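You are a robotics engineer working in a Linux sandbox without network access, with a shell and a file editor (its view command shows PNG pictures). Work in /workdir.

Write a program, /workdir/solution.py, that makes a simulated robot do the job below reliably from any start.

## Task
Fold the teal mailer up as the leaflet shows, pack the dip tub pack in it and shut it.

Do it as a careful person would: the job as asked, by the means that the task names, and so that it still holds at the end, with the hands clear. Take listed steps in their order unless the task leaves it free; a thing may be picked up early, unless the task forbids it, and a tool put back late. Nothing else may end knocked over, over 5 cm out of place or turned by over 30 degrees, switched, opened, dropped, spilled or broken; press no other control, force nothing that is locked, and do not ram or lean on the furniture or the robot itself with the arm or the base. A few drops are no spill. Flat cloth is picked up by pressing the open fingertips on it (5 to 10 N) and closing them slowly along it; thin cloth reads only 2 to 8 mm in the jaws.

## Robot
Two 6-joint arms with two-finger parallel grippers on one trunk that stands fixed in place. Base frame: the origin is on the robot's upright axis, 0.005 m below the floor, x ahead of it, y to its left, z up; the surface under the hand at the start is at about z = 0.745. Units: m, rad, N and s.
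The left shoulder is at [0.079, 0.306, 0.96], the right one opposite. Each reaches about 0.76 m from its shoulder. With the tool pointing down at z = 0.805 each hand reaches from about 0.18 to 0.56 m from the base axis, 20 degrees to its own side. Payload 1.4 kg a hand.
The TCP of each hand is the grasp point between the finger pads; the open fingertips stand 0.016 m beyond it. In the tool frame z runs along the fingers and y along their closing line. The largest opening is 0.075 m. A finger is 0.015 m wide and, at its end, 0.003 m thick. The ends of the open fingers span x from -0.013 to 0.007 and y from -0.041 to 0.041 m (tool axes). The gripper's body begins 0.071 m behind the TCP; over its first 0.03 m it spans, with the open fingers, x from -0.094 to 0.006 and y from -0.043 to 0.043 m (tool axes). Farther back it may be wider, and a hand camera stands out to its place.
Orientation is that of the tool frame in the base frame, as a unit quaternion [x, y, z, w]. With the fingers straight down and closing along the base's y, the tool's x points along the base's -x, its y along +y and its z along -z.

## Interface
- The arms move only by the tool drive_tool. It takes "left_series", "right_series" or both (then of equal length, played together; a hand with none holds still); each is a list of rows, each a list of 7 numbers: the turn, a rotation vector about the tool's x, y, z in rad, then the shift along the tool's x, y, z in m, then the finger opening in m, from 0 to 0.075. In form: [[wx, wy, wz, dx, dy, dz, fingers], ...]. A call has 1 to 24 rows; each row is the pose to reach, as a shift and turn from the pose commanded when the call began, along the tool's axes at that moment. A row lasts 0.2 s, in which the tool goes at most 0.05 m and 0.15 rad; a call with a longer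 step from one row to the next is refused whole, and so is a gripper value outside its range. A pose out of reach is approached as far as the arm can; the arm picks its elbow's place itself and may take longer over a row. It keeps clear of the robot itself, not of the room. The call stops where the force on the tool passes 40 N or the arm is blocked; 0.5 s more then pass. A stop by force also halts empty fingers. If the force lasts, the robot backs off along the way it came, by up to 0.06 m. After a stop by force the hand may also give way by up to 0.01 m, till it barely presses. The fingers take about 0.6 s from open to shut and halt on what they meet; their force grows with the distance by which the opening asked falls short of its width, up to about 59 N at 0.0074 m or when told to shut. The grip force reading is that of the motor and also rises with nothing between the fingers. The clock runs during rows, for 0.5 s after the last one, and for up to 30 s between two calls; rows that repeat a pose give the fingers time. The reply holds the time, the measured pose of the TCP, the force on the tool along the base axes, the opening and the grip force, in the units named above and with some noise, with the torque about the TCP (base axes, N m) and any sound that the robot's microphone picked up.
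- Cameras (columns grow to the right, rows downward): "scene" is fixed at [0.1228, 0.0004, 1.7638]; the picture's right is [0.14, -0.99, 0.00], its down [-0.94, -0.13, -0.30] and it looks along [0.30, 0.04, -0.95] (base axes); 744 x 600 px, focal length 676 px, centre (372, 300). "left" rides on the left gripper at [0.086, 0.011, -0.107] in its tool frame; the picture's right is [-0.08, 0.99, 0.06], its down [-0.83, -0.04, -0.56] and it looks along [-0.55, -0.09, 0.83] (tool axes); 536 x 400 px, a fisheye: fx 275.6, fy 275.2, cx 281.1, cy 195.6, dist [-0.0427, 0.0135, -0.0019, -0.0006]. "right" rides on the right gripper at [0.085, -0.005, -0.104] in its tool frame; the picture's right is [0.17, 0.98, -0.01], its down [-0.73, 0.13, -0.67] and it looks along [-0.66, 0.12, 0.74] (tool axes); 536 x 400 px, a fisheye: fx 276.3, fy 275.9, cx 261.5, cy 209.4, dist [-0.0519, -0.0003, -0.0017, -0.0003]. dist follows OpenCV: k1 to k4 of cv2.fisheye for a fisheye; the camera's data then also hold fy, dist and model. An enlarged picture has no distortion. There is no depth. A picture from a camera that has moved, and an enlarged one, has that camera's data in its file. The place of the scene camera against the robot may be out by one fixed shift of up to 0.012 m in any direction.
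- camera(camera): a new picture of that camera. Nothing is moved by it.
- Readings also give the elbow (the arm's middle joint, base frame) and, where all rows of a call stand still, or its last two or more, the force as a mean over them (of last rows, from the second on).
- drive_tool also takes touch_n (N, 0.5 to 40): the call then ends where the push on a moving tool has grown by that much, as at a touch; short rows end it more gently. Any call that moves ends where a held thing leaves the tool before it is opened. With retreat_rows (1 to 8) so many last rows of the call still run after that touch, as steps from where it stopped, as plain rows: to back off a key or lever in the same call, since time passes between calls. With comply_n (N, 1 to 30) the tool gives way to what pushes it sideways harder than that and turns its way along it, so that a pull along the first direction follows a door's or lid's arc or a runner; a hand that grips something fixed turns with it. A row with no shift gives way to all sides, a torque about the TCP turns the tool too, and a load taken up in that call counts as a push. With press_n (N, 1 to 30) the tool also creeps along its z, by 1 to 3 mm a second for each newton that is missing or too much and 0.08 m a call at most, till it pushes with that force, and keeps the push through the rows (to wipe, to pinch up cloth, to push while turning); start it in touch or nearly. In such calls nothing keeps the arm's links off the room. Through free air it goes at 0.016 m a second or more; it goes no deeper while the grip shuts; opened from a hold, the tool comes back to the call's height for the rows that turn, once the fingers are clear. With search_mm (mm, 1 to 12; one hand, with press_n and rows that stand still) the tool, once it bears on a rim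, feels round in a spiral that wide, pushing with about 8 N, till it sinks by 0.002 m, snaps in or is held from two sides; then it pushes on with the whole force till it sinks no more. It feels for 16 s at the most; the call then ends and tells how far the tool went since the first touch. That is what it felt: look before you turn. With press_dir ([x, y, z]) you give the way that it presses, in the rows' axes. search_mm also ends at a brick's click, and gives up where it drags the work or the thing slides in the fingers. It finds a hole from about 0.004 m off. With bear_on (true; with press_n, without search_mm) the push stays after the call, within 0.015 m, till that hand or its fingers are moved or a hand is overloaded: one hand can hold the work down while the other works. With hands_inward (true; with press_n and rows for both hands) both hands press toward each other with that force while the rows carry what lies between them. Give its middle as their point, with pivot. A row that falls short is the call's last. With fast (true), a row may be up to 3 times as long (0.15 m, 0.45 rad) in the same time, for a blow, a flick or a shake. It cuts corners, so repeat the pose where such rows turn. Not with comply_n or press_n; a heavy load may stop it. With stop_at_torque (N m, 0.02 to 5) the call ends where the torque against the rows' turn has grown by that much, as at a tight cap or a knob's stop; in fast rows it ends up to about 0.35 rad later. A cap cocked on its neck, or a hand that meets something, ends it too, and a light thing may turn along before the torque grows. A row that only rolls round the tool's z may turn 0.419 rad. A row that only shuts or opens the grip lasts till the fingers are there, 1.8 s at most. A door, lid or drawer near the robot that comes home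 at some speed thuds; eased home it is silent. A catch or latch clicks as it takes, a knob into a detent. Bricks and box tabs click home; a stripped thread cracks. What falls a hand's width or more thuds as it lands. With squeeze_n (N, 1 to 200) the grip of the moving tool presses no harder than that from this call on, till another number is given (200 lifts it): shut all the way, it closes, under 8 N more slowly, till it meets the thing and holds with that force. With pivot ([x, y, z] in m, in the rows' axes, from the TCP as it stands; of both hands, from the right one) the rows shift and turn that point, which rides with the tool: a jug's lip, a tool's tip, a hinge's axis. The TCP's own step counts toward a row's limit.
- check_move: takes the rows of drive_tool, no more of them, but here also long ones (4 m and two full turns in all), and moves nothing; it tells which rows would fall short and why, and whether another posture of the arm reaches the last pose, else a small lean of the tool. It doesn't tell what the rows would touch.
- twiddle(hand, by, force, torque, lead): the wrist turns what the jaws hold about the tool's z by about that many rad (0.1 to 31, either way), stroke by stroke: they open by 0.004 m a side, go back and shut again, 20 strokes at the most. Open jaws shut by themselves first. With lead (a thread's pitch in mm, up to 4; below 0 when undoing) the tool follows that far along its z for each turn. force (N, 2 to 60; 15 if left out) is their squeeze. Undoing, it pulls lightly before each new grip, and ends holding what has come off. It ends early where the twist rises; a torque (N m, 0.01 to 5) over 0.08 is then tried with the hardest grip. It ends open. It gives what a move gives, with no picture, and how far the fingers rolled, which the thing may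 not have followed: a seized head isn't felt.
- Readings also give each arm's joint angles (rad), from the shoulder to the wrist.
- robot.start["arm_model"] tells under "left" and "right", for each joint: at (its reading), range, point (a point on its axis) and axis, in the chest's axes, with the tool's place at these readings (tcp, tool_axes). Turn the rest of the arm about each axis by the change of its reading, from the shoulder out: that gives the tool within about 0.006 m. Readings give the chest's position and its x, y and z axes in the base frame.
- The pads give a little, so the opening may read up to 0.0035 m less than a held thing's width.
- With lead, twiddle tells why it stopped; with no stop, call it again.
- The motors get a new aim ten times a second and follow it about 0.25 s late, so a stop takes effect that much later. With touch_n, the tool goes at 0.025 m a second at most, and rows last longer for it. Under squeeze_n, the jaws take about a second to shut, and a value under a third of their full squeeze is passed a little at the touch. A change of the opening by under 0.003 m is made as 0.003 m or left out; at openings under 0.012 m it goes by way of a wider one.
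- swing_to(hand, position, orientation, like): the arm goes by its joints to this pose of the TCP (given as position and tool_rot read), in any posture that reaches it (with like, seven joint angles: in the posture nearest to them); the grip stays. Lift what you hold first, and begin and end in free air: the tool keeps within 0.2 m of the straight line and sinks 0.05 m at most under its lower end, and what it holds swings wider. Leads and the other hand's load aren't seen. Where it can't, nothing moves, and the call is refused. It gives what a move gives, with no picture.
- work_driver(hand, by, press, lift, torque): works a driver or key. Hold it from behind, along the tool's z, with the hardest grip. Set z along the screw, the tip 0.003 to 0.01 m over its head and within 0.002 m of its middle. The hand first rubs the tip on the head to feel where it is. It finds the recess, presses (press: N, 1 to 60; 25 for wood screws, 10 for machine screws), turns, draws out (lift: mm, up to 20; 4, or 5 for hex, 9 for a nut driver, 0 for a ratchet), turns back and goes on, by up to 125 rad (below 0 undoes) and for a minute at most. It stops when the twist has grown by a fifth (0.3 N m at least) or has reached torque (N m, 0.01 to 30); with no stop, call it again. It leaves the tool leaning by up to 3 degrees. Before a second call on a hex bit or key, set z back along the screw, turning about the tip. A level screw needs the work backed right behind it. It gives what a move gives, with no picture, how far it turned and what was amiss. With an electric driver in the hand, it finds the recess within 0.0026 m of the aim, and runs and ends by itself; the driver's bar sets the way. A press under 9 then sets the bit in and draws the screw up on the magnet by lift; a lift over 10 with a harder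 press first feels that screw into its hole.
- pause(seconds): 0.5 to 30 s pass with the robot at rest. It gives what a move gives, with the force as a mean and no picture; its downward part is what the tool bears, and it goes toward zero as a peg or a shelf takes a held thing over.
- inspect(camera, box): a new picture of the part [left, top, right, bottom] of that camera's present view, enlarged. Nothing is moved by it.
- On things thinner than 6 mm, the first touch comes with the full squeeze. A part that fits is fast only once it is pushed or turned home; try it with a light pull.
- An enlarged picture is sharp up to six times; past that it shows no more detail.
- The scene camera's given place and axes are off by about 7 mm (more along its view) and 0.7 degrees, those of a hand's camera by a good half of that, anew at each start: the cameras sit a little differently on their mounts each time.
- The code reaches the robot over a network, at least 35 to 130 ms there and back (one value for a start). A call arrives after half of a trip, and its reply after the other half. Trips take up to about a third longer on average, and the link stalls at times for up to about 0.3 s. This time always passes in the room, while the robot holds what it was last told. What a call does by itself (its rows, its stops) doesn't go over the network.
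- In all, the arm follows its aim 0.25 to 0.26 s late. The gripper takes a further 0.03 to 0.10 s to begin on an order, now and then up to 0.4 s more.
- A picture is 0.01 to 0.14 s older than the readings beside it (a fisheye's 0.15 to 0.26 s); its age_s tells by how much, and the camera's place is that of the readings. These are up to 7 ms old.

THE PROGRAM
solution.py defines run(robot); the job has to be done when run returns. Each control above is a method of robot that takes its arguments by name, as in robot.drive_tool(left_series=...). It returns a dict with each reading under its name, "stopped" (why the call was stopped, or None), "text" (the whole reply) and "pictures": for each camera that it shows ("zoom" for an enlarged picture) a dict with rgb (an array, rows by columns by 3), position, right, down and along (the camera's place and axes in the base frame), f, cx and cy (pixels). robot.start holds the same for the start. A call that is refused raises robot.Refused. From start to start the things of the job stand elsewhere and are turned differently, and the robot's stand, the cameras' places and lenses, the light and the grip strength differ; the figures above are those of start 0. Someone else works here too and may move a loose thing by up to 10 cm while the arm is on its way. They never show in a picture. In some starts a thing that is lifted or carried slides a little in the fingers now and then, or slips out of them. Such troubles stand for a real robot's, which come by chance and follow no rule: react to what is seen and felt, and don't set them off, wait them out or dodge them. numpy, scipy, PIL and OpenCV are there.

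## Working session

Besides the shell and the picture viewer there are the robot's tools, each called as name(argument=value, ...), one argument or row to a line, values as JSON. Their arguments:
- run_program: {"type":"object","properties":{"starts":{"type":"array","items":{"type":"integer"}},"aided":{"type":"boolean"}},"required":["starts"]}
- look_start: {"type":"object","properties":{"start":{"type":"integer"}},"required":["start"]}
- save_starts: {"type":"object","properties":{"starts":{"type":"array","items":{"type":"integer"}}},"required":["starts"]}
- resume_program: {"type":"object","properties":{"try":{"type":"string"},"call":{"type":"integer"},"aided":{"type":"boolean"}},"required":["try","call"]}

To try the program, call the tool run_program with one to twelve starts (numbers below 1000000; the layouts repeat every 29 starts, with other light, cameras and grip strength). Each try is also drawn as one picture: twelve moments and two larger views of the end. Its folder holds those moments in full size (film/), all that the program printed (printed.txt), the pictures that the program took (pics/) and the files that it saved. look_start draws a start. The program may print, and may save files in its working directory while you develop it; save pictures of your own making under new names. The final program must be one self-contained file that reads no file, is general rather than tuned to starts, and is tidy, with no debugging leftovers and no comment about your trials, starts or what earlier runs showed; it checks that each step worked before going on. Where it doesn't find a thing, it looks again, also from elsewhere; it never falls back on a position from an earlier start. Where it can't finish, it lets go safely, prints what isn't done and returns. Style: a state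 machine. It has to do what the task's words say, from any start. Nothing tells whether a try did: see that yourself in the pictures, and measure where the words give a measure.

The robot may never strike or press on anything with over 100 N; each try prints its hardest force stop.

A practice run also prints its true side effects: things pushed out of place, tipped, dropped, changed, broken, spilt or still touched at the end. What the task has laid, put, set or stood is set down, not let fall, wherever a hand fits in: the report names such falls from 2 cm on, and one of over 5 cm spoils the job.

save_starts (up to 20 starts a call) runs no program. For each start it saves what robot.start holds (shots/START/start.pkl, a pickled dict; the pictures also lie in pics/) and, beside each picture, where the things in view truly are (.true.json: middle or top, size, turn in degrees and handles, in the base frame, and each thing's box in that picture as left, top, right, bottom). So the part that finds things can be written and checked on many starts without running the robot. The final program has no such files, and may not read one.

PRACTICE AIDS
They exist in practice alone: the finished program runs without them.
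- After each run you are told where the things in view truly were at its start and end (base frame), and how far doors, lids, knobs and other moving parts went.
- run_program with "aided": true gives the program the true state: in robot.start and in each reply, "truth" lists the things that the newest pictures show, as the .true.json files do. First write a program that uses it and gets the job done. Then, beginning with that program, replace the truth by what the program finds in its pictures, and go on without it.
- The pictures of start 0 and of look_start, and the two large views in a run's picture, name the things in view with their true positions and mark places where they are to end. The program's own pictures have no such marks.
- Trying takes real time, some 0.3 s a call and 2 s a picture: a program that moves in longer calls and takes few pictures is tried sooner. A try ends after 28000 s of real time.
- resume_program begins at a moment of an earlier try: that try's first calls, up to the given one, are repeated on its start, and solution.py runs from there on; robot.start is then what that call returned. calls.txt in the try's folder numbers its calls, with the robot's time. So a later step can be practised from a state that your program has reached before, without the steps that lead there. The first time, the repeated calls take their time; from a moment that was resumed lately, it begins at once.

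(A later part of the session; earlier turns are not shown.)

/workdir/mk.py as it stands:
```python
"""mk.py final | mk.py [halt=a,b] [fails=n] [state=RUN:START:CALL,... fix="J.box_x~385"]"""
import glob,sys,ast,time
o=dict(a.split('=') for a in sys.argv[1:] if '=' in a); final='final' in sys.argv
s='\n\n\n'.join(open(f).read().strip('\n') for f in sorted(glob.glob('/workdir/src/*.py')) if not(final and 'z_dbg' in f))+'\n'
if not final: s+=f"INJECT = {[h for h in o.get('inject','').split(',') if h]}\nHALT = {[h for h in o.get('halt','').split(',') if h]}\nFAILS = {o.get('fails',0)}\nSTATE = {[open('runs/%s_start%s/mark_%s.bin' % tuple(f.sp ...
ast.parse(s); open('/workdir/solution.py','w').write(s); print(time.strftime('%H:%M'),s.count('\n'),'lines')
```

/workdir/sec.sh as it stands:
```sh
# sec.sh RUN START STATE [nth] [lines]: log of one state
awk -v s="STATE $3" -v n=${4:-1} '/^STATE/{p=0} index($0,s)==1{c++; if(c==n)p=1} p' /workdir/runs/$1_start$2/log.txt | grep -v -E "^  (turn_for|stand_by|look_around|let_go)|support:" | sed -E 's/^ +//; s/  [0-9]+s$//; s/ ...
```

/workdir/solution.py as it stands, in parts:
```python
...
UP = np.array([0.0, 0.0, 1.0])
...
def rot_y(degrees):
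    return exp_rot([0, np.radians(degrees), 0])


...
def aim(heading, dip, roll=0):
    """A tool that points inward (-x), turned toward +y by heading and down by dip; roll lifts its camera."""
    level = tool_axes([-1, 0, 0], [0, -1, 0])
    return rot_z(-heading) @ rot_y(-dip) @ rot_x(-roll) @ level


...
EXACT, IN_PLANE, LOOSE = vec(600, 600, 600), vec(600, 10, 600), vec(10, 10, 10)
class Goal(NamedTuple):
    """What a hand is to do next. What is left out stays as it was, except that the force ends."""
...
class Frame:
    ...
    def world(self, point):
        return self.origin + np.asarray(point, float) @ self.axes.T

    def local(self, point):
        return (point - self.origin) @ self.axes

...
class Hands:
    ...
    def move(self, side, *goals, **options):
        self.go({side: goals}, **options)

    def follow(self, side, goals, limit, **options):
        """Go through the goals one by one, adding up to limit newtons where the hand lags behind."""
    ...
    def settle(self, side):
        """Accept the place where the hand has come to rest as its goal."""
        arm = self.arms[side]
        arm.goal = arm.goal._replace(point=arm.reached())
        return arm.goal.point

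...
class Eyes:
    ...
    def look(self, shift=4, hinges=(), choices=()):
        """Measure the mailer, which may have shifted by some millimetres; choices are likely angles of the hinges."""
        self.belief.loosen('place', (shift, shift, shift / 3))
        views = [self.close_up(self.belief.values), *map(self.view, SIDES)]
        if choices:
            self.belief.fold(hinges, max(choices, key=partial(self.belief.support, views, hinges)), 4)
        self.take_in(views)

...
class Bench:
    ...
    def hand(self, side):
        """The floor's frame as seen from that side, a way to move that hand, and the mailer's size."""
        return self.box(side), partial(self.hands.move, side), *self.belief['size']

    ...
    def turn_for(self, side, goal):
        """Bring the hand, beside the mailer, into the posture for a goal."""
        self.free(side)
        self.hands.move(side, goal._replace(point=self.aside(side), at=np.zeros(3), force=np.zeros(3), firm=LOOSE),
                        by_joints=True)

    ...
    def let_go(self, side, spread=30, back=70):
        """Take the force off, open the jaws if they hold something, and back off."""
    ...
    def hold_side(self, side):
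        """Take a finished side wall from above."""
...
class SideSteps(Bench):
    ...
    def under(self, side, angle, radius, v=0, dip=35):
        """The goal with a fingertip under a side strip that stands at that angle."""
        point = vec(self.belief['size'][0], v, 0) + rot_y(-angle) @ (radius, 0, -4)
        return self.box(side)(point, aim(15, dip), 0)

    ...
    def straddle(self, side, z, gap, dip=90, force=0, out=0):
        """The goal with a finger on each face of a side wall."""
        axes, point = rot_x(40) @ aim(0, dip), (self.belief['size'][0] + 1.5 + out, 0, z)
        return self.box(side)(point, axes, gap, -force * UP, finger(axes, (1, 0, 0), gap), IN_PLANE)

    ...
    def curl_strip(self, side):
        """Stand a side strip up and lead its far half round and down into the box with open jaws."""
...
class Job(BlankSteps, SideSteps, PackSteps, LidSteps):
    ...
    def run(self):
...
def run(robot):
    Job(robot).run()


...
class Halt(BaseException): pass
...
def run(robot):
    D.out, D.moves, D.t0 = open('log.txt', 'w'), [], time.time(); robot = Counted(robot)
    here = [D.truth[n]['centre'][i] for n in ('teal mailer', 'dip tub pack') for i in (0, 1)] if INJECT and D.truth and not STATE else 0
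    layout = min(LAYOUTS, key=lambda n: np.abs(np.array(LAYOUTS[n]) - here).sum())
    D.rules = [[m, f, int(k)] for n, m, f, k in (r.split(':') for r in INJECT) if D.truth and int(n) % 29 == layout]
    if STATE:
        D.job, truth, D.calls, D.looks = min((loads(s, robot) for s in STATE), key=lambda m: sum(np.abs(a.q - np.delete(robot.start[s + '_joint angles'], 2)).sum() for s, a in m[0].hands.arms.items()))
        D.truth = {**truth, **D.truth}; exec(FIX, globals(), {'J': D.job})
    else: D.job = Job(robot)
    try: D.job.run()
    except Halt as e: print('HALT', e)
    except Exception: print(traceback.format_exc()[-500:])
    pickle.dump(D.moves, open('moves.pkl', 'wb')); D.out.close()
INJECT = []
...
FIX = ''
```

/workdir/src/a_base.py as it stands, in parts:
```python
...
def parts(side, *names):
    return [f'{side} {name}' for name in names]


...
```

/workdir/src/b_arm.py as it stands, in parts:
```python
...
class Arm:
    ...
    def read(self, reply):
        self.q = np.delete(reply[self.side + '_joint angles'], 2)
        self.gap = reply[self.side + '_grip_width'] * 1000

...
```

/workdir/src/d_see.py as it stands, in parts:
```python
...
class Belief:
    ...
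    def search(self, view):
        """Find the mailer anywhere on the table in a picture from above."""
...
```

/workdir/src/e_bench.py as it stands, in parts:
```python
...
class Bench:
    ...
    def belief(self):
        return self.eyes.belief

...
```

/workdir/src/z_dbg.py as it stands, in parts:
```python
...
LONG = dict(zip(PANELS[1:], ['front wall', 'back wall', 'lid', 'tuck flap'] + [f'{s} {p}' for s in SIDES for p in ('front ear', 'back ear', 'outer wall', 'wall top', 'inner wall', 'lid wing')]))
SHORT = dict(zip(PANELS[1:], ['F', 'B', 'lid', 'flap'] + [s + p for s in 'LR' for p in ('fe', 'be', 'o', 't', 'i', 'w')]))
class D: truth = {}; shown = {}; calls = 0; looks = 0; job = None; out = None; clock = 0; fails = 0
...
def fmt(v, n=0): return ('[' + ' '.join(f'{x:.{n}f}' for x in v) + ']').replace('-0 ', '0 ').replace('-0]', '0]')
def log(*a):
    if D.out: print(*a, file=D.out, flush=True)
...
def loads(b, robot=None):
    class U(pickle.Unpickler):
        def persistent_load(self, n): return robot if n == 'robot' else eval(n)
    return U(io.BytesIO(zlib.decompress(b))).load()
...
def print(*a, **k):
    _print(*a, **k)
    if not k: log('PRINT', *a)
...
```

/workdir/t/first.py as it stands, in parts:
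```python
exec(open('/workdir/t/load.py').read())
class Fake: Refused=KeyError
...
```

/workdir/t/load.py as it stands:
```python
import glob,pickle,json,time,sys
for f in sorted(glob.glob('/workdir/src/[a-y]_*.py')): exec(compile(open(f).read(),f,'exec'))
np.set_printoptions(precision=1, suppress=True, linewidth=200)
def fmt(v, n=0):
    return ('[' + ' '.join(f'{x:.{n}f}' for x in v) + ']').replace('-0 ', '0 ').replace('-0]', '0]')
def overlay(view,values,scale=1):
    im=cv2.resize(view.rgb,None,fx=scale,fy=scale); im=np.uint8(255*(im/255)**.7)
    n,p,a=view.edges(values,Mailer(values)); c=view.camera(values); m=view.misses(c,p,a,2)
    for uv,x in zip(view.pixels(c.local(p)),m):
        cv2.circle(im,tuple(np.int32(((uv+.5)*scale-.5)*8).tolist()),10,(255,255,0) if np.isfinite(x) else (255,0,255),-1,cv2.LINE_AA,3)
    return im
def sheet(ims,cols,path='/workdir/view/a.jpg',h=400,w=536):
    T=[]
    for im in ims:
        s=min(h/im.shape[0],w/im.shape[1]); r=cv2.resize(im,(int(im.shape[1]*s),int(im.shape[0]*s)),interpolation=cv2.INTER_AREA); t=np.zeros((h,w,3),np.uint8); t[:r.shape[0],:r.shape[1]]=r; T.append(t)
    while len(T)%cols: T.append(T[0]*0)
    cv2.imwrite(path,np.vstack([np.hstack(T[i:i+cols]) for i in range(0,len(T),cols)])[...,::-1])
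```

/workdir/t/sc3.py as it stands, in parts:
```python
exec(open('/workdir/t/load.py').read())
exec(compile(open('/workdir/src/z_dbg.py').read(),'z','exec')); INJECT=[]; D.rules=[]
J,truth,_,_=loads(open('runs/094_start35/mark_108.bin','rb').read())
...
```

```bash
cd /workdir && cat src/g_sides.py
```

```text
class SideSteps(Bench):
    """The ears and the rolled side walls."""

    def fold_ear(self, side, wall):
        """Sweep an ear far into the box with a fingertip, so that it springs back to a right angle."""
        _, go, a, w, H = self.hand(side)
        k = 1 if wall == 'back' else -1
        heights, radii = {'back': ((27, 28, 22), (28, 27, 33)), 'front': ((H - 22,) * 3, (28, 33, 38))}[wall]
        headings = {'back': ((0, 60, 140), (5, 22, 45)), 'front': ((0, 90, 140), (50, 25, 15))}[wall]
        push = {'back': vec(0.2, -1.3, -0.3), 'front': vec(0.4, 1.4, 0)}[wall]

        def sweep(angle, force=0, radius=None, height=None, off=0):
            R, stages = rot_z(-k * angle), (30, 90, 150)
            lean = np.interp(angle, stages, (1, 1, 0.6)) * (90 - self.belief[wall])
            radius, height = radius or np.interp(angle, stages, radii), height or np.interp(angle, stages, heights)
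            point = vec(a - 3, k * w, 0) + rot_x(-k * lean) @ R @ (radius, (6.5 + off) * k, height)
            axes = aim(np.interp(angle, *headings), np.interp(angle, (90, 130), (41.5 - 3.5 * k, 45)))
            return self.box(side)(point, axes, 0, force * R @ push, BALL)

        self.require(self.belief['back'] > 52, 'the back wall does not stand')
        self.hold_front(OTHER[side])
        self.turn_for(side, sweep(0))
        self.eyes.look()
        off = {'back': 20, 'front': 10}[wall]
        go(sweep(0, 0, w + 20, 52, off), sweep(0, 0, 30, H - 20, off))
        go(*[sweep(angle, 0.5) for angle in (0, 30, 60, 90)], sweep(115, 1.2), sweep(135, 1.2), step=8)
        if self.hands.arms[side].lag()[2] < 6:
            self.hands.follow(side, [sweep(156, 1.2)], 2, step=8)
        self.hands.wait(8)
        go(*[sweep(angle) for angle in (135, 110, 85)], step=4)
        go(sweep(70), sweep(60, radius=70, height=H + 20), step=15)
        self.stand_by(side)
        self.belief.fold(f'{side} {wall} ear', 95, 6)
        self.eyes.look()

    def raise_strip(self, side):
        """Tip the box to get a finger under a side strip, and crease the strip so that it stays off the table."""
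        _, go, a, w, H = self.hand(side)
        other, length = OTHER[side], 2 * H + RIM
        self.hold_front(other)
        self.turn_for(side, self.under(side, 0, 0))
        self.eyes.look()
        box, hold = self.box(side), self.hands.arms[other].goal
        go(box([a + length + 30, -20, 60], aim(15, 35)), box([a + length + 14, -20, 6]))
        self.hands.move(other, Goal(), Goal(hold.point + 35 * UP), step=10)
        go(box([a + length - 15, -20, 5]), step=8)
        self.hands.move(other, Goal(hold.point), hold, step=10)
        go(*[self.under(side, angle, 2 * H - 9 - angle / 10, -20) for angle in (12, 30, 50, 62)], step=10)
        way_out = (45, -14), (15, -12), (15, 25), (40, 35)
        go(*[self.under(side, angle, 2 * H + out, -20) for angle, out in way_out], step=12)
        self.belief.fold(f'{side} outer', 24, 6)
        self.eyes.look()

    def under(self, side, angle, radius, v=0, dip=35):
        """The goal with a fingertip under a side strip that stands at that angle."""
        point = vec(self.belief['size'][0], v, 0) + rot_y(-angle) @ (radius, 0, -4)
        return self.box(side)(point, aim(15, dip), 0)

    def comb_ears(self, side):
        """Stroke the back ear down with the flat of the fingers till they lie on the front ear too."""
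        _, go, a, w, H = self.hand(side)
        spot = vec(0, 18.5 - w, 0.705 * H + (0.295 * H - 3.5) * 28 / (w - 4.5))

        def lay(angle, up=0, rub=0, press=0):
            arm = rot_x(angle - 90) @ spot
            point = arm + (a - np.interp(angle, (60, 90), (2, 8)), w - 17.5, 7 + up)
            force = rub * (rot_x(155) @ unit(arm) - (0.3, 0, 0)) - press * vec(0.15, 0, 1)
            return self.box(side)(point, aim(22, 27, -8), 0, force, vec(-11.5, 0, -28), EXACT)

        self.hold_front(OTHER[side])
        self.turn_for(side, lay(90))
        slip = 2
        for _ in range(4):
            self.eyes.look()
            start = self.belief['back'] - slip
            go(lay(start, 25))
            go(lay(start, 5), lay(start, press=2), *[lay(angle, rub=3) for angle in np.linspace(start, 90, 5)[1:]],
               lay(90, press=4), step=4)
            self.holds[side] = 'ears'
            self.belief.fold('back', 86, 8)
            self.eyes.look()
            if 84.5 < self.belief['back'] < 89.7:
                return
            slip += 88 - self.belief['back']
            go(lay(90), lay(80, 25))
            self.belief.fold('back', 75, 8)
        raise Trouble('the back wall does not come upright')

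    def hold_ears(self, side):
        """Pinch both ears of a side where they meet, which keeps the front and back walls upright."""
        def grip(z):
            return self.box(side)([a - 3, 0, z], rot_x(30) @ aim(0, 90), 45, at=vec(-8, 0, -25), firm=IN_PLANE)

        _, go, a, w, H = self.hand(side)
        self.comb_ears(OTHER[side])
        self.turn_for(side, grip(H))
        self.eyes.look()
        go(grip(H + 45))
        go(grip(35), step=10)
        self.pinch(side, 'ears')
        self.bear_down(side)

    def is_curled(self, side):
        return self.belief[f'{side} rim'] + self.belief[f'{side} inner'] > 45

    def straddle(self, side, z, gap, dip=90, force=0, out=0):
        """The goal with a finger on each face of a side wall."""
        axes, point = rot_x(40) @ aim(0, dip), (self.belief['size'][0] + 1.5 + out, 0, z)
        return self.box(side)(point, axes, gap, -force * UP, finger(axes, (1, 0, 0), gap), IN_PLANE)

    def roll_side(self, side):
        """Roll a side strip over the ears, squeeze the doubled wall and press its tabs into the floor."""
        _, go, a, w, H = self.hand(side)
        other, straddle = OTHER[side], partial(self.straddle, side)
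        if other in self.locked:
            self.hold_side(other)
        elif self.is_curled(side):
            self.comb_ears(other)
        else:
            self.hold_ears(other)
        self.turn_for(side, self.under(side, 0, 0))
        self.eyes.look()
        self.curl_strip(side)
        self.belief.fold(parts(side, 'front ear', 'back ear'), 92, 0.5)
        for squeeze in (9, 15, 18):
            go(straddle(H - 38, 18), straddle(H - 38, 18), straddle(H - 40, 32), squeeze_n=200)
            self.hands.follow(side, [straddle(H - 41, 30, force=3)], 8, step=5)
            go(*[straddle(H - 41, gap, 92) for gap in (22, 16, 10, 0, 0, 0)])
            if self.hands.arms[side].gap < 12:
                self.belief.fold(parts(side, 'outer', 'rim', 'inner'), (90, 75, 104), 5)
                self.press_tabs(side, squeeze)
            if self.hands.clicks:
                break
        self.require(self.hands.clicks, f'the tabs of the {side} wall do not click')
        self.locked.add(side)
        self.holds[side], self.hands.clicks = 'side wall', 0
        self.belief.fold(parts(side, 'front ear', 'back ear', 'outer', 'rim', 'inner'), (90, 90, 90, 80, 100), 0.5)
        self.belief.fold(BOTH_WALLS, (89.5, 90), 0.05)
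        self.bear_down(side)

    def curl_strip(self, side):
        """Stand a side strip up and lead its far half round and down into the box with open jaws."""
        box, go, a, w, H = self.hand(side)
        under, straddle = partial(self.under, side), partial(self.straddle, side)

        def curl(angle, gap, dip, force=0, outer=90, off=0):
            axes, R = rot_x(40) @ aim(0, dip), rot_y(90 - outer - angle)
            point = vec(a, 0, 0) + rot_y(90 - outer) @ (-3 * min(1, angle / 90), 0, H) + R @ (3 + off, 0, 30)
            return box(point, axes, gap, R @ (-force, 0, 0), finger(axes, (-1, 0, 0), gap), IN_PLANE)

        outer, rim, inner = (self.belief[hinge] for hinge in parts(side, 'outer', 'rim', 'inner'))
        if rim + inner > 145:
            go(straddle(H + 30, 55, out=14))
            go(straddle(H - 25, 55, out=14), straddle(H - 38, 32), step=8)
            return
        if self.is_curled(side):
            go(curl(rim + inner, 55, 45, outer=outer, off=45))
            go(curl(rim + inner, 55, 45, outer=outer, off=3), curl(92, 48, 55, outer=70, off=2), step=8)
        else:
            go(under(8, 2 * H + 25, -20))
            go(under(12, 2 * H - 10, -20), under(30, 2 * H - 12, -13), under(50, 2 * H - 14, -7),
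               under(70, H + 36, 0, 42), curl(-20, 15, 50), curl(0, 30, 55, 1), step=8)
            go(curl(30, 40, 60, 2), curl(60, 40, 65, 2), step=6)
        self.belief.fold(parts(side, 'outer', 'rim', 'inner'), (48, 57, 58), 5)
        go(curl(90, 40, 68, 2), curl(112, 36, 75, 2), curl(135, 30, 82, 2), step=6)
        go(straddle(H - 32, 28, 88, 2), straddle(H - 40, 28, 90, 2), step=5)

    def press_tabs(self, side, squeeze):
        """Take the doubled wall higher up and slide down it with a light grip till both tabs have clicked."""
        go, point = partial(self.hands.move, side), self.hands.settle(side)
        go(Goal(gap=16), Goal(), Goal(point + (26 - self.box().local(point)[2]) * UP), step=6)
        go(Goal(gap=0), Goal(), Goal())
        go(Goal(), Goal(), squeeze_n=squeeze)
        for force in (16, 22, 26, 30):
            go(Goal(force=-force * UP))
            if self.hands.clicks > 1 or self.box().local(self.hands.settle(side))[2] < 6:
                break
```

```bash
cd /workdir && cat t/rolls.py; python3 t/rolls.py 097; sh sec.sh 097 207 roll_side_right 1 30
```

```text
import glob,re,sys
for f in sorted(glob.glob('runs/*/log.txt')):
    if int(f[5:8])<int(sys.argv[1]): continue
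    T={}; out=None; line=f'{f[5:8]}/{f[14:-8]}'; top={}
    for l in open(f):
        T.update({k:int(v) for k,v in re.findall(r'(\w+)=(-?\d+)',l)})
        for k in T: top[k]=max(top.get(k,0),T[k])
        if l.startswith('STATE'):
            if out: line+=out
            S=l.split()[1][10:11].upper(); out=f"  {S} max{top.get(S+'t',0)},{top.get(S+'i',0)} " if 'roll_side' in l else None
        elif out:
            if l.startswith('  curl_strip'): out+=f"|{T.get(S+'t',0)},{T.get(S+'i',0)}"
            if 'HEARD' in l: out+='C'*l.count('click')
            if 'FAILED' in l: out+=' FAIL'
    print((line+(out or ''))[:170])
097/202  L max8,7 |1,1|4,1|62,11|99,31|99,58CC  R max10,10 |1,1|4,3|58,12|98,37|98,58CC
097/205  L max8,7 |1,1|4,3|62,11|99,30|99,56CC  R max11,11 |1,1|4,1|58,12|100,32|100,54CC
097/207  L max8,7 |1,1|4,3|60,11|98,30|98,58CC  R max11,12 |1,1|4,3|60,11|99,28|99,57CC
097/220  L max8,7 |1,1|4,3|60,12|99,33|99,56CC  R max11,12 |1,1|4,3|57,12|99,32|99,56CC
097/225  L max8,7 |1,1|4,3|60,11|99,31|99,54CC  R max10,10 |1,1|4,1|58,11|99,32|99,55CC
097/228  L max8,6 |1,1|4,3|61,11|99,35|99,56CC  R max10,11 |1,1|4,1|60,11|99,32|99,57CC
097/233  L max8,7 |1,1|4,3|63,11|93,42|93,62CC  R max11,12 |1,1|4,1|60,11|99,31|99,58CC
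097/234  L max8,7 |1,1|4,1|63,11|99,29|99,55CC  R max9,10 |1,1|4,3|57,11|100,26|100,56CC
097/236  L max8,7 |1,1|4,3|60,11|99,31|99,54CC  R max11,12 |1,1|4,1|58,12|99,37|99,56 FAIL  R max99,112 |79,101|79,101 FAIL  R max99,112 |79,101|79,101 FAIL  R max99,112 
097/31  L max8,6 |1,1|4,3|63,11|99,30|99,57CC  R max10,10 |1,1|4,1|56,12|99,28|99,55CC
097/35  L max8,6 |1,1|5,4|66,11|99,32|99,55CC  R max10,11 |1,1|4,1|61,11|100,30|100,55CC
097/37  L max8,7 |1,1|4,1|59,11|94,36|94,62CC  R max12,13 |1,1|4,1|61,11|99,32|99,57CC
STATE roll_side_right call 411 t=521 real=1185
LOOK35 ok 419/455 [441 1 -89] d[-1 2 -1] F:90/90 B:90/87 lid:-4/0 Rfe:96/93
60 r[235 -18 13] e[0 2 -2] F[1 -1 1] 
61 r[103 -2 84] e[0 -2 -1] F[-2 1 -1] g30.3 Ro=88 Rt=4 Ri=3 
63 r[77 -1 70] e[3 -2 -3] F[-2 1 -2] g40.1 Ro=90 Rt=60 Ri=11 
65 r[73 8 44] e[-2 8 8] F[1 0 -3] g29.6 Rt=99 Ri=28 
66 r[101 7 20] e[-1 7 5] F[-1 0 -4] g26.9 Ri=57 
26 r[102 6 19] e[0 6 4] F[0 -1 -1] g33.0 Rfe=90 Rbe=90 Ro=88 Rt=87 Ri=66 
05 r[102 -7 7] e[0 -7 -7] F[1 -2 1] g30.3 Rt=90 
05 r[102 -6 8] e[0 -6 -6] F[1 0 1] g30.3 
05 r[102 -5 10] e[0 -5 -4] F[1 0 1] g30.3 
28 r[97 -3 11] e[-5 -3 -4] F[1 -1 3] g8.5 m[384 0 734 -89 0] Rt=70 Ri=110 
71 r[95 -2 26] e[-2 1 0] F[0 0 0] g16.7 
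72 r[95 -3 26] e[-2 0 0] F[0 0 0] g8.5 Ro=90 Rt=68 Ri=112 
73 r[95 -3 26] e[-1 0 0] F[0 0 1] g9.2 
HEARD click, click
75 r[98 -8 18] e[1 -5 -8] F[1 -1 -11] g9.5 Rt=80 Ri=100 
51 r[96 -6 19] e[-1 2 1] F[0 -1 -5] g8.8 
```

View /workdir/runs/097_start236/film.png

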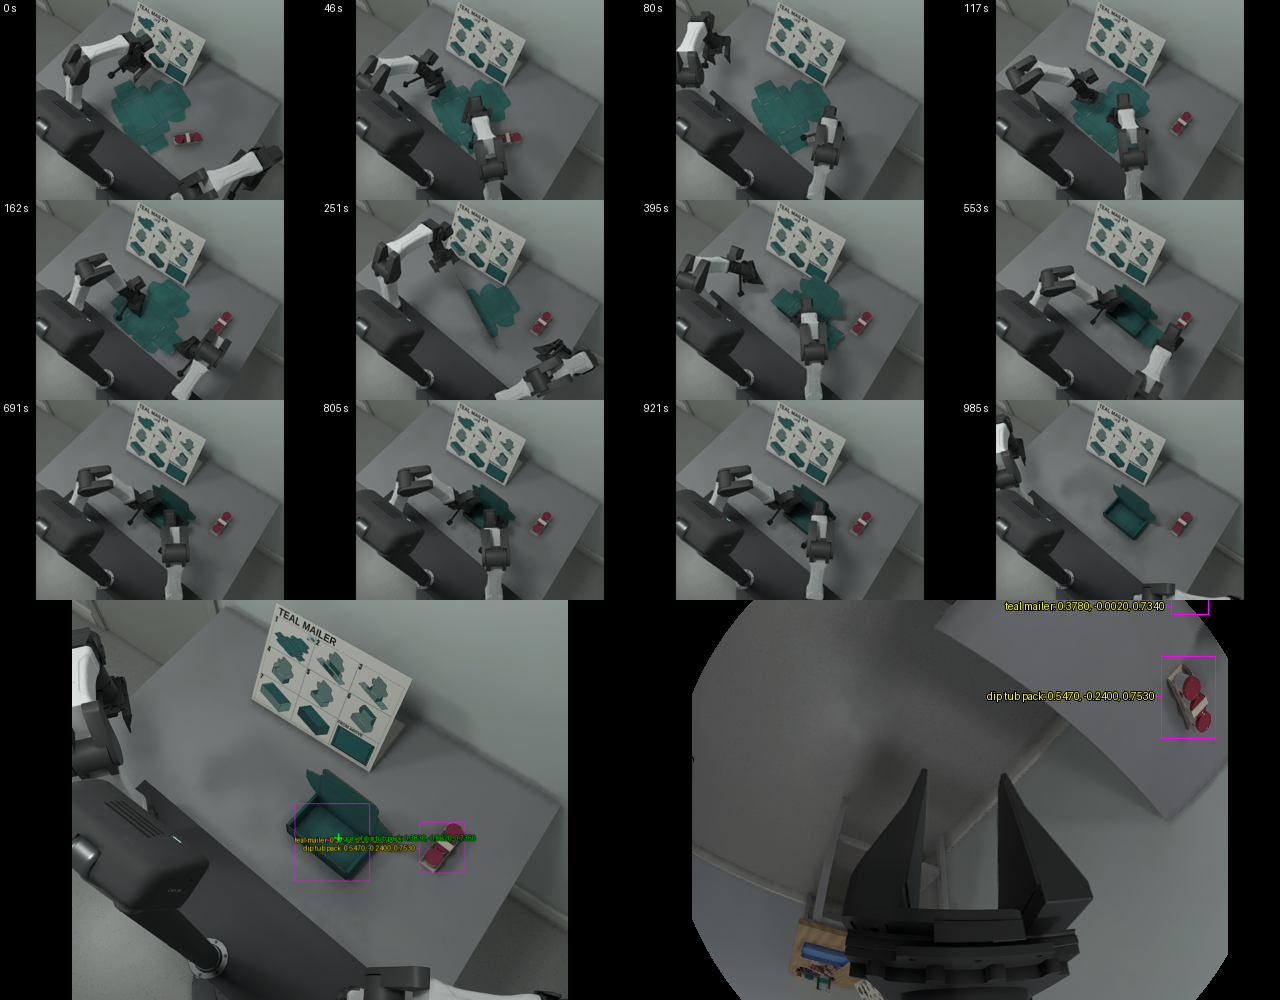

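```bash
cd /workdir && cat > t/click.py <<'E'
import glob,re,sys
for f in sorted(glob.glob('runs/*/log.txt')):
    if int(f[5:8])<int(sys.argv[1]): continue
    L=open(f).read().split('\n'); out=''; n=0
    for i,l in enumerate(L):
        if l.startswith('STATE'): n=0
        if l.startswith('  press_tabs'): n+=1
        if 'HEARD' in l and 'click' in l:
            m=re.search(r'F\[\S+ \S+ (\S+)\]',L[i+1]); out+=f" {n-2}{'c'*l.count('click')}{m[1] if m else ''}"
    print(f[6:8]+'/'+f[14:-8]+out,end='; ')
E
python3 t/click.py 89; echo; sh sec.sh 097 236 roll_side_left 1 70 | tail -12; sh sec.sh 091 3 roll_side_right 1 22; grep -A22 -m1 "STATE roll_side_right" runs/085_start11/log.txt | cut -c1-110 | tail -14
```

```text
89/12 1cc-14 2cc-20; 89/2 2cc-13 2cc-20; 89/20 2cc-16 2cc-17; 89/21 2cc-19 2cc-19; 89/3 1cc-14 2cc-18; 89/5 2cc-17 2cc-15; 89/6 1cc-13 1cc-13; 89/7 2cc-19 2cc-16; 90/6; 91/13 2cc-12 2cc-17; 91/14 2cc-11 1cc-15; 91/15 2cc-9 1cc-8; 91/16 1cc-11 1cc-14; 91/17; 91/18 1cc-16 1cc-14; 91/19 1cc-14 1cc-15; 91/2 1cc-13 1cc-15; 91/20 2cc-12 2cc-12; 91/21 1cc-14 1cc-18; 91/3 1cc-14; 91/9 2cc-12 2cc-15; 92/0 -1cc-1 1cc-14; 92/17 2cc-13 2cc-14; 92/23 1cc-15 1cc-12; 92/25 1cc-15 1cc-13; 92/26 1cc-13 1cc-12; 92/27 1cc-12 1cc-15; 92/28 1cc-15 1cc-15; 92/3 2cc-10 2cc-15; 92/30 -1cc0 1cc-15; 92/33 1cc-12 1cc-16; 92/37 2cc-15 2cc-15; 92/39 1cc-14 1cc-14; 93/40 2cc-15 1cc-14; 93/41 2cc-15 2cc-14; 93/42 2cc-13 1cc-15; 93/43 1cc-16 2cc-15; 93/44 1cc-15 1cc-15; 93/45 1cc-12 1cc-12; 93/46 -1cc0 1cc-14; 93/47; 93/48 1cc-13 1cc-13; 93/49 2cc-13 2cc-16; 93/50 2cc-13 3cc-15; 93/51 1cc-13 1cc-12; 94/0 2cc-16 1cc-16; 94/21 2cc-16 1cc-13; 94/31 2cc-14 2cc-16; 94/35; 94/37 2cc-15 2cc-15; 94/50 2cc-12 2cc-14; 94/52 2cc-13 1cc-14; 94/53 2cc-12 2cc-16; 94/54 1cc-14 1cc-14; 94/55 2cc-15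 2cc-17; 97/202 1cc-16 1cc-15; 97/205 2cc-13 2cc-18; 97/207 1cc-13 1cc-11; 97/220 1cc-13 -1cc1; 97/225 1cc-15 1cc-17; 97/228 1cc-14 1cc-11; 97/233 1cc-15 1cc-15; 97/234 1cc-12 1cc-14; 97/236 1cc-16; 97/31 2cc-12 2cc-16; 97/35 1cc-15 1cc-16; 97/37 2cc-16 2cc-13; 
63 l[78 -3 70] e[4 -4 -3] F[-3 1 -4] g40.3 Lfe=96 Lt=60 Li=11 
65 l[73 7 45] e[-1 7 9] F[0 1 -5] g28.0 Lbe=96 Lt=99 Li=31 
66 l[99 9 23] e[-2 9 8] F[-1 0 -4] g28.5 Lfe=94 Lbe=94 Li=54 
26 l[101 7 22] e[-1 7 7] F[-1 0 -2] g31.8 Lfe=90 Lbe=90 Lt=93 Li=58 
05 l[100 1 15] e[-1 1 1] F[0 0 -3] g29.0 Lt=98 
28 l[95 2 16] e[-6 2 2] F[1 -1 1] g8.5 m[387 -5 734 -91 0] Lt=69 Li=111 Rfe=92 Rbe=92 
71 l[93 3 27] e[-2 1 2] F[0 1 -1] g16.5 Li=106 
72 l[95 4 28] e[-1 2 2] F[0 0 0] g8.5 Li=111 
73 l[95 4 27] e[0 1 1] F[0 -1 1] g9.0 
HEARD click, click
75 l[97 0 22] e[1 -3 -3] F[0 0 -16] g9.5 Lt=80 Li=101 
51 l[95 2 24] e[-2 2 2] F[0 -1 -5] g8.8 
56 r[103 -3 20] e[1 -3 -4] F[1 -2 3] g29.5 
20 r[98 -3 21] e[-3 -3 -3] F[1 -1 2] g8.3 Rt=57 Ri=122 
63 r[93 -3 26] e[-5 0 0] F[1 -1 2] g16.6 Rt=50 
64 r[97 -2 26] e[-1 1 0] F[0 -1 2] g8.3 Rt=57 
65 r[96 -4 26] e[-2 -1 0] F[0 1 0] g8.6 
67 r[99 -8 20] e[1 -5 -7] F[1 -1 -13] g9.0 Rt=60 Ri=120 
67 r[98 -10 15] e[0 -2 -4] F[0 0 -21] g9.4 
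67 r[100 -13 6] e[2 -3 -9] F[0 -1 -23] g9.4 
18 r[102 -2 24] e[1 -3 0] F[0 1 -1] g32.0 m[380 3 737 -91 0] Rt=46 Ri=111 
56 r[107 -5 17] e[6 -5 -6] F[0 -1 -1] g31.0 Ri=116 
56 r[103 -4 19] e[2 -4 -4] F[0 -1 1] g30.2 Ri=114 
56 r[102 -5 19] e[0 -5 -4] F[0 0 0] g30.2 
20 r[97 -2 21] e[-4 -2 -3] F[1 0 1] g8.3 m[380 5 738 -91 0] Rt=57 Ri=122 
63 r[92 -4 25] e[-5 -1 -1] F[1 1 1] g16.6 Rt=51 
64 r[96 -3 26] e[-1 -1 0] F[0 0 1] g8.3 Rt=57 
65 r[97 -2 26] e[0 0 0] F[0 0 1] g8.6 
67 r[98 -7 21] e[1 -5 -6] F[1 -1 -13] g8.6 Rt=60 Ri=120 
67 r[98 -9 18] e[0 -2 -2] F[0 0 -22] g9.0 
67 r[101 -12 13] e[3 -4 -5] F[0 0 -26] g9.0 
67 r[101 -14 10] e[0 -1 -3] F[0 0 -30] g9.0 
PRINT roll_side: the tabs of the right wall do not click
FAILED roll_side_right
  roll_side:1300 r[101 7 28] e[-1 7 4] F[0 -1 -3] g28.1 Ri=55 
  roll_side:1304 r[102 4 27] e[0 4 3] F[0 0 -1] g31.8 Rt=95 
  follow:342 r[101 -4 16] e[-1 -4 -5] F[1 -1 0] g31.1 Rt=98 Ri=60 
  follow:342 r[102 -3 17] e[0 -3 -4] F[1 -1 1] g31.1 
  follow:342 r[102 -3 18] e[0 -3 -3] F[1 -1 2] g31.1 
  roll_side:1306 r[97 -1 19] e[-5 -1 -2] F[1 -1 3] g8.5 m[399 2 732 -91 0] Rt=68 Ri=112 
  press_tabs:1320 r[97 -1 19] e[-5 -1 -2] F[1 -1 3] g8.9 
  press_tabs:1323 r[97 -6 13] e[0 -5 -6] F[1 0 -14] g9.2 Rt=80 Ri=101 
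  press_tabs:1323 r[98 -9 2] e[1 -3 -11] F[1 -2 -15] g9.6 
  roll_side:1304 r[106 -4 21] e[4 -4 -3] F[0 1 -1] g32.2 m[395 -4 732 -92 0] 
  follow:342 r[109 -8 12] e[6 -8 -9] F[0 -1 2] g29.2 
  follow:342 r[106 -6 15] e[4 -6 -6] F[0 0 0] g29.2 
  follow:342 r[106 -4 17] e[4 -4 -4] F[0 1 -1] g29.2 
  roll_side:1306 r[100 -2 17] e[-2 -2 -4] F[1 -1 3] g8.5 m[396 -2 732 -92 0] 
```

```bash
cd /workdir && cat > t/click2.py <<'E'
exec(open('/workdir/t/load.py').read())
exec(compile(open('/workdir/src/z_dbg.py').read(),'z','exec')); INJECT=[]; D.rules=[]
for f in sorted(glob.glob('runs/09[47]*/log.txt'))+['runs/091_start3/log.txt']:
    S=re.findall(r'STATE (\S+) call (\d+)',open(f).read()); names=[s for s,_ in S]
    if 'roll_side_right' not in names: continue
    i=names.index('roll_side_right'); out=f[6:8]+'/'+f[14:-8].ljust(4)
    for j in (i,i+1):
        try: J,T,_,_=loads(open(f[:-7]+f'mark_{S[j][1]}.bin','rb').read())
        except Exception as e: out+=str(e)[:40]; continue
        g=lambda h:T.get(LONG[h],{}).get('now',0)
        out+=' |'+' '.join(f'{SHORT[h]}{g(h):.1f}' for h in (['front','back','left rim'] if j==i else ['front','back','left rim',*parts('right','front ear','back ear','outer','rim','inner')]))
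    print(out,fmt(J.belief['size']))
E
python3 t/click2.py; python3 - <<'E'
exec(open('/workdir/t/load.py').read())
exec(compile(open('/workdir/src/z_dbg.py').read(),'z','exec')); INJECT=[]; D.rules=[]
J,T,_,_=loads(open('runs/097_start236/mark_485.bin','rb').read())
for n,t in T.items():
    if 'right' in n or n in('teal mailer','front wall','back wall'): print(n,{k:v for k,v in t.items() if k not in('name','box')})
E
```

```text
94/0    |F90.2 B88.3 Lt79.7 |F90.2 B88.4 Lt79.9 Rfe89.9 Rbe89.9 Ro90.4 Rt79.1 Ri101.3 [99 56 59]
94/21   |F90.1 B87.8 Lt80.1 |F90.1 B87.7 Lt80.3 Rfe89.8 Rbe89.8 Ro90.3 Rt79.7 Ri100.7 [95 59 61]
94/31   |F89.7 B88.2 Lt79.8 |F89.7 B88.2 Lt79.8 Rfe89.8 Rbe89.8 Ro90.4 Rt80.2 Ri100.3 [103 56 53]
94/37   |F89.4 B88.3 Lt80.2 |F89.3 B88.5 Lt80.6 Rfe89.7 Rbe89.7 Ro90.3 Rt80.0 Ri100.5 [98 50 53]
94/50   |F90.1 B90.5 Lt80.1 |F90.1 B90.4 Lt80.3 Rfe89.8 Rbe89.8 Ro90.3 Rt80.8 Ri99.7 [95 59 61]
94/52   |F90.5 B87.9 Lt81.0 |F90.3 B87.9 Lt81.3 Rfe89.9 Rbe89.9 Ro90.4 Rt79.5 Ri100.9 [92 49 57]
94/53   |F89.6 B88.9 Lt80.9 |F89.6 B88.9 Lt81.0 Rfe89.9 Rbe89.9 Ro90.4 Rt80.0 Ri100.4 [103 57 58]
94/54   |F89.8 B87.3 Lt79.4 |F89.7 B87.6 Lt79.9 Rfe89.9 Rbe89.9 Ro90.5 Rt79.7 Ri100.7 [97 51 53]
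94/55   |F90.1 B89.4 Lt79.9 |F90.0 B89.4 Lt79.7 Rfe89.8 Rbe89.8 Ro90.4 Rt80.0 Ri100.5 [100 55 56]
97/202  |F89.7 B88.1 Lt79.1 |F89.7 B88.1 Lt79.0 Rfe89.9 Rbe89.9 Ro90.4 Rt79.8 Ri100.6 [97 54 54]
97/205  |F90.2 B88.4 Lt81.1 |F90.1 B88.5 Lt81.5 Rfe89.9 Rbe89.9 Ro90.4 Rt80.5 Ri100.0 [103 57 53]
97/207  |F90.3 B87.1 Lt79.4 |F90.3 B87.3 Lt79.4 Rfe89.9 Rbe89.9 Ro90.4 Rt79.9 Ri100.6 [101 59 55]
97/220  |F89.9 B87.3 Lt79.5 |F89.1 B87.6 Lt79.6 Rfe89.9 Rbe89.9 Ro90.4 Rt79.5 Ri100.9 [103 53 59]
97/225  |F89.8 B88.1 Lt79.5 |F89.7 B88.1 Lt79.4 Rfe89.9 Rbe89.9 Ro90.4 Rt79.0 Ri101.4 [94 55 55]
97/228  |F89.4 B89.2 Lt79.8 |F89.3 B89.5 Lt80.0 Rfe89.9 Rbe89.9 Ro90.5 Rt80.0 Ri100.4 [97 51 53]
97/233  |F89.7 B85.1 Lt79.6 |F89.6 B87.2 Lt79.6 Rfe89.9 Rbe89.9 Ro90.4 Rt79.9 Ri100.6 [95 51 54]
97/234  |F89.6 B89.1 Lt80.0 |F89.3 B89.1 Lt80.1 Rfe89.9 Rbe89.9 Ro90.5 Rt79.6 Ri100.8 [103 56 53]
97/236  |F90.4 B89.1 Lt79.4 |F90.3 B89.4 Lt79.2 Rfe90.0 Rbe90.0 Ro90.4 Rt79.1 Ri101.3 [100 58 55]
97/31   |F90.0 B87.8 Lt79.7 |F89.9 B88.0 Lt80.0 Rfe89.8 Rbe89.8 Ro90.4 Rt80.9 Ri99.6 [103 56 53]
97/35   |F90.8 B88.7 Lt79.2 |F90.7 B88.7 Lt79.3 Rfe89.9 Rbe89.9 Ro90.5 Rt79.7 Ri100.8 [92 56 53]
97/37   |F89.8 B85.3 Lt80.5 |F89.7 B86.6 Lt80.9 Rfe89.6 Rbe89.6 Ro90.1 Rt80.4 Ri100.1 [98 50 53]
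91/3    |F90.0 B87.9 Lt79.9 |F89.9 B88.4 Lt80.9 Rfe89.9 Rbe89.9 Ro90.4 Rt61.3 Ri118.4 [100 57 64]
teal mailer {'centre': [0.389, -0.006, 0.734], 'size': [0.201, 0.117, 0.003], 'yaw': -90.0, 'tilt': 0, 'foot_top_z': [0.732, 0.735]}
back wall {'centre': [0.448, -0.005, 0.762], 'moves': 'turns', 'axis': [0.01, -1.0, 0.0], 'pivot': [0.448, -0.005, 0.734], 'now': 89.4, 'shut_open': [90.0, 0.0]}
front wall {'centre': [0.33, -0.006, 0.761], 'moves': 'turns', 'axis': [-0.01, 1.0, 0.0], 'pivot': [0.33, -0.006, 0.734], 'now': 90.3, 'shut_open': [90.0, 0.0]}
right outer wall {'centre': [0.39, -0.106, 0.762], 'moves': 'turns', 'axis': [-1.0, -0.01, 0.0], 'pivot': [0.39, -0.107, 0.734], 'now': 90.4, 'shut_open': [90.0, 0.0]}
right back ear {'centre': [0.423, -0.103, 0.76], 'handles': [[0.403, -0.103, 0.757]], 'moves': 'turns', 'axis': [-0.01, 0.0, -1.0], 'pivot': [0.449, -0.103, 0.762], 'now': 90.0, 'shut_open': [90.0, 0.0]}
right lid wing {'centre': [0.45, -0.115, 0.847], 'handles': [[0.45, -0.133, 0.859]], 'moves': 'turns', 'axis': [-0.02, 0.0, -1.0], 'pivot': [0.45, -0.095, 0.844], 'now': 0.3, 'shut_open': [90.0, 0.0]}
right inner wall {'centre': [0.389, -0.1, 0.763], 'handles': [[0.389, -0.1, 0.744]], 'moves': 'turns', 'axis': [-1.0, -0.01, 0.0], 'pivot': [0.389, -0.099, 0.79], 'now': 101.3, 'shut_open': [90.0, 0.0]}
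right wall top {'centre': [0.39, -0.103, 0.79], 'moves': 'turns', 'axis': [-1.0, -0.01, 0.0], 'pivot': [0.39, -0.106, 0.789], 'now': 79.1, 'shut_open': [90.0, 0.0]}
right front ear {'centre': [0.356, -0.103, 0.76], 'handles': [[0.376, -0.103, 0.757]], 'moves': 'turns', 'axis': [0.0, 0.0, 1.0], 'pivot': [0.331, -0.103, 0.762], 'now': 90.0, 'shut_open': [90.0, 0.0]}
```

```bash
cd /workdir; sed -n 1,36p src/c_model.py; cat > dev/x1.py <<'E'
def show(tag):
    g=lambda h:D.truth.get(LONG[h],{}).get('now',0)
    print(tag,' '.join(f'{SHORT[h]}{g(h):.1f}' for h in ['front','back','left rim',*parts('right','outer','rim','inner')]),'tilt',D.truth['teal mailer']['tilt'],'clicks',J.hands.clicks)
side,other='right','left'
_,go,a,w,H=J.hand(side); straddle=partial(J.straddle,side)
J.hold_side(other); J.turn_for(side,J.under(side,0,0)); J.eyes.look(); J.curl_strip(side); show('start')
go(straddle(H-38,18),straddle(H-38,18),straddle(H-40,32),squeeze_n=200)
J.hands.follow(side,[straddle(H-41,30,force=3)],8,step=5)
go(*[straddle(H-41,gap,92) for gap in (22,16,10,0,0,0)]); show('pinched')
point=J.hands.settle(side)
go(Goal(gap=20),Goal(),Goal(point+(26-J.box().local(point)[2])*UP),step=6); show('open')
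box,hold=J.box(side),J.hands.arms[other].goal
edge,R=box.world([a,0,0]),box.axes@rot_y(8)@box.axes.T
J.hands.move(other,Goal(),Goal(edge+R@(hold.point-edge),R@hold.axes),step=8); show('tipped')
g=J.hands.arms[side].goal
go(Goal(edge+R@(g.point-edge),R@g.axes))
go(Goal(gap=0),Goal(),Goal()); go(Goal(),Goal(),squeeze_n=9); show('light')
for force in (16,22):
    go(Goal(force=-force*UP)); show(f'F{force}'); J.hands.settle(side)
go(Goal(),Goal(gap=20),Goal()); show('open')
J.hands.move(other,hold._replace(force=0*UP),hold,step=8); show('level')
J.holds[side]='side wall'; J.let_go(side); show('free')
go(box([a-5,0,H+30],aim(0,80),0,firm=EXACT)); go(box([a-5,0,H+2],force=-UP),step=4); J.hands.settle(side)
for force in (5,15,25):
    go(Goal(force=-force*UP)); show(f'rim{force}')
go(Goal(),box([a-5,0,H+50])); show('off')
raise Halt('done')
E
cat > dev/xmk.py <<'E'
import subprocess,sys
subprocess.run(['python3','mk.py','state='+sys.argv[1]])
s=open('solution.py').read().replace("exec(FIX, globals(), {'J': D.job})","globals()['J'] = D.job").replace("    try: D.job.run()","    try: exec(FIX, globals())")
open('solution.py','w').write(s+'FIX = '+repr(open(sys.argv[2]).read())+'\n')
E
python3 dev/xmk.py 097:236:499 dev/x1.py
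```

```text
RIM = 6.6                                           # the width of a side wall's top
USUAL_SIZE = vec(99, 54, 59)                        # a, w and H; the pictures tell them better
PARTS = ('front ear', 'back ear', 'outer', 'rim', 'inner', 'wing')

# The panels, the panel to which each is hinged, and which panels each carries along. A hinge has its panel's name.
PANELS = ['floor', 'front', 'back', 'lid', 'flap', *parts('left', *PARTS), *parts('right', *PARTS)]
PARENT = [0, 0, 0, 2, 3, 1, 2, 0, 7, 8, 3, 1, 2, 0, 13, 14, 3]
CARRIES = np.linalg.matrix_power(np.eye(len(PANELS)) + np.eye(len(PANELS))[:, PARENT], 3) > 0


def mirrored(outline, factors):
    return np.roll(np.array(outline, float)[::-1], 2, 0) * factors


def outlines(a, w, H):
    """The panels of a flat blank (x to the right, y to the lid) whose floor measures 2a by 2w and whose walls
    are H high. Each outline runs anticlockwise and begins with the panel's hinge."""
    top, far = w + H, 3 * w + H - 3
    wall, lid, flap = a - 3, a - 10.7, a - 15.7
    ear, wing, radius = w - 4.5, H - 9.7, 0.42 * (H - 6)
    rim, inner, end = a + H, a + H + RIM, a + 2 * H + RIM - 1.2
    arc = [vec(np.cos(t), np.sin(t)) for t in np.linspace(0, np.pi, 9)]
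    corner = vec(flap - radius, far + H - 6 - radius) + radius * np.array(arc[:5])
    notch = vec(0, -top) + 11 * np.array(arc[::-2])
    back_ear = [(wall, top - 1.5), (wall, w + 3), (wall + ear - 4, w + 3), (wall + ear, w + 7),
                (wall + ear, w + 0.705 * H), (wall + ear / 2, top - 3.5)]
    taper = vec((0.45, 0.11), (0.7, 0.23), (1, 0.445)) * (wing, far - top) + (lid, top)
    middle = [[(-a, -w), (a, -w), (a, w), (-a, w)],
              [(wall, -w), (-wall, -w), (-wall, -top), *notch, (wall, -top)],
              [(-wall, w), (wall, w), (wall, top), (-wall, top)],
              [(-lid, top), (lid, top), (lid, far), (-lid, far)],
              [(-flap, far), (flap, far), *corner, *corner[::-1] * (-1, 1)]]
    right = [mirrored(back_ear, (1, -1)), back_ear,
             [(a, w + 1.3), (a, -w - 1.3), (rim, -w - 1.3), (rim, w + 1.3)],
07:59 2042 lines
```

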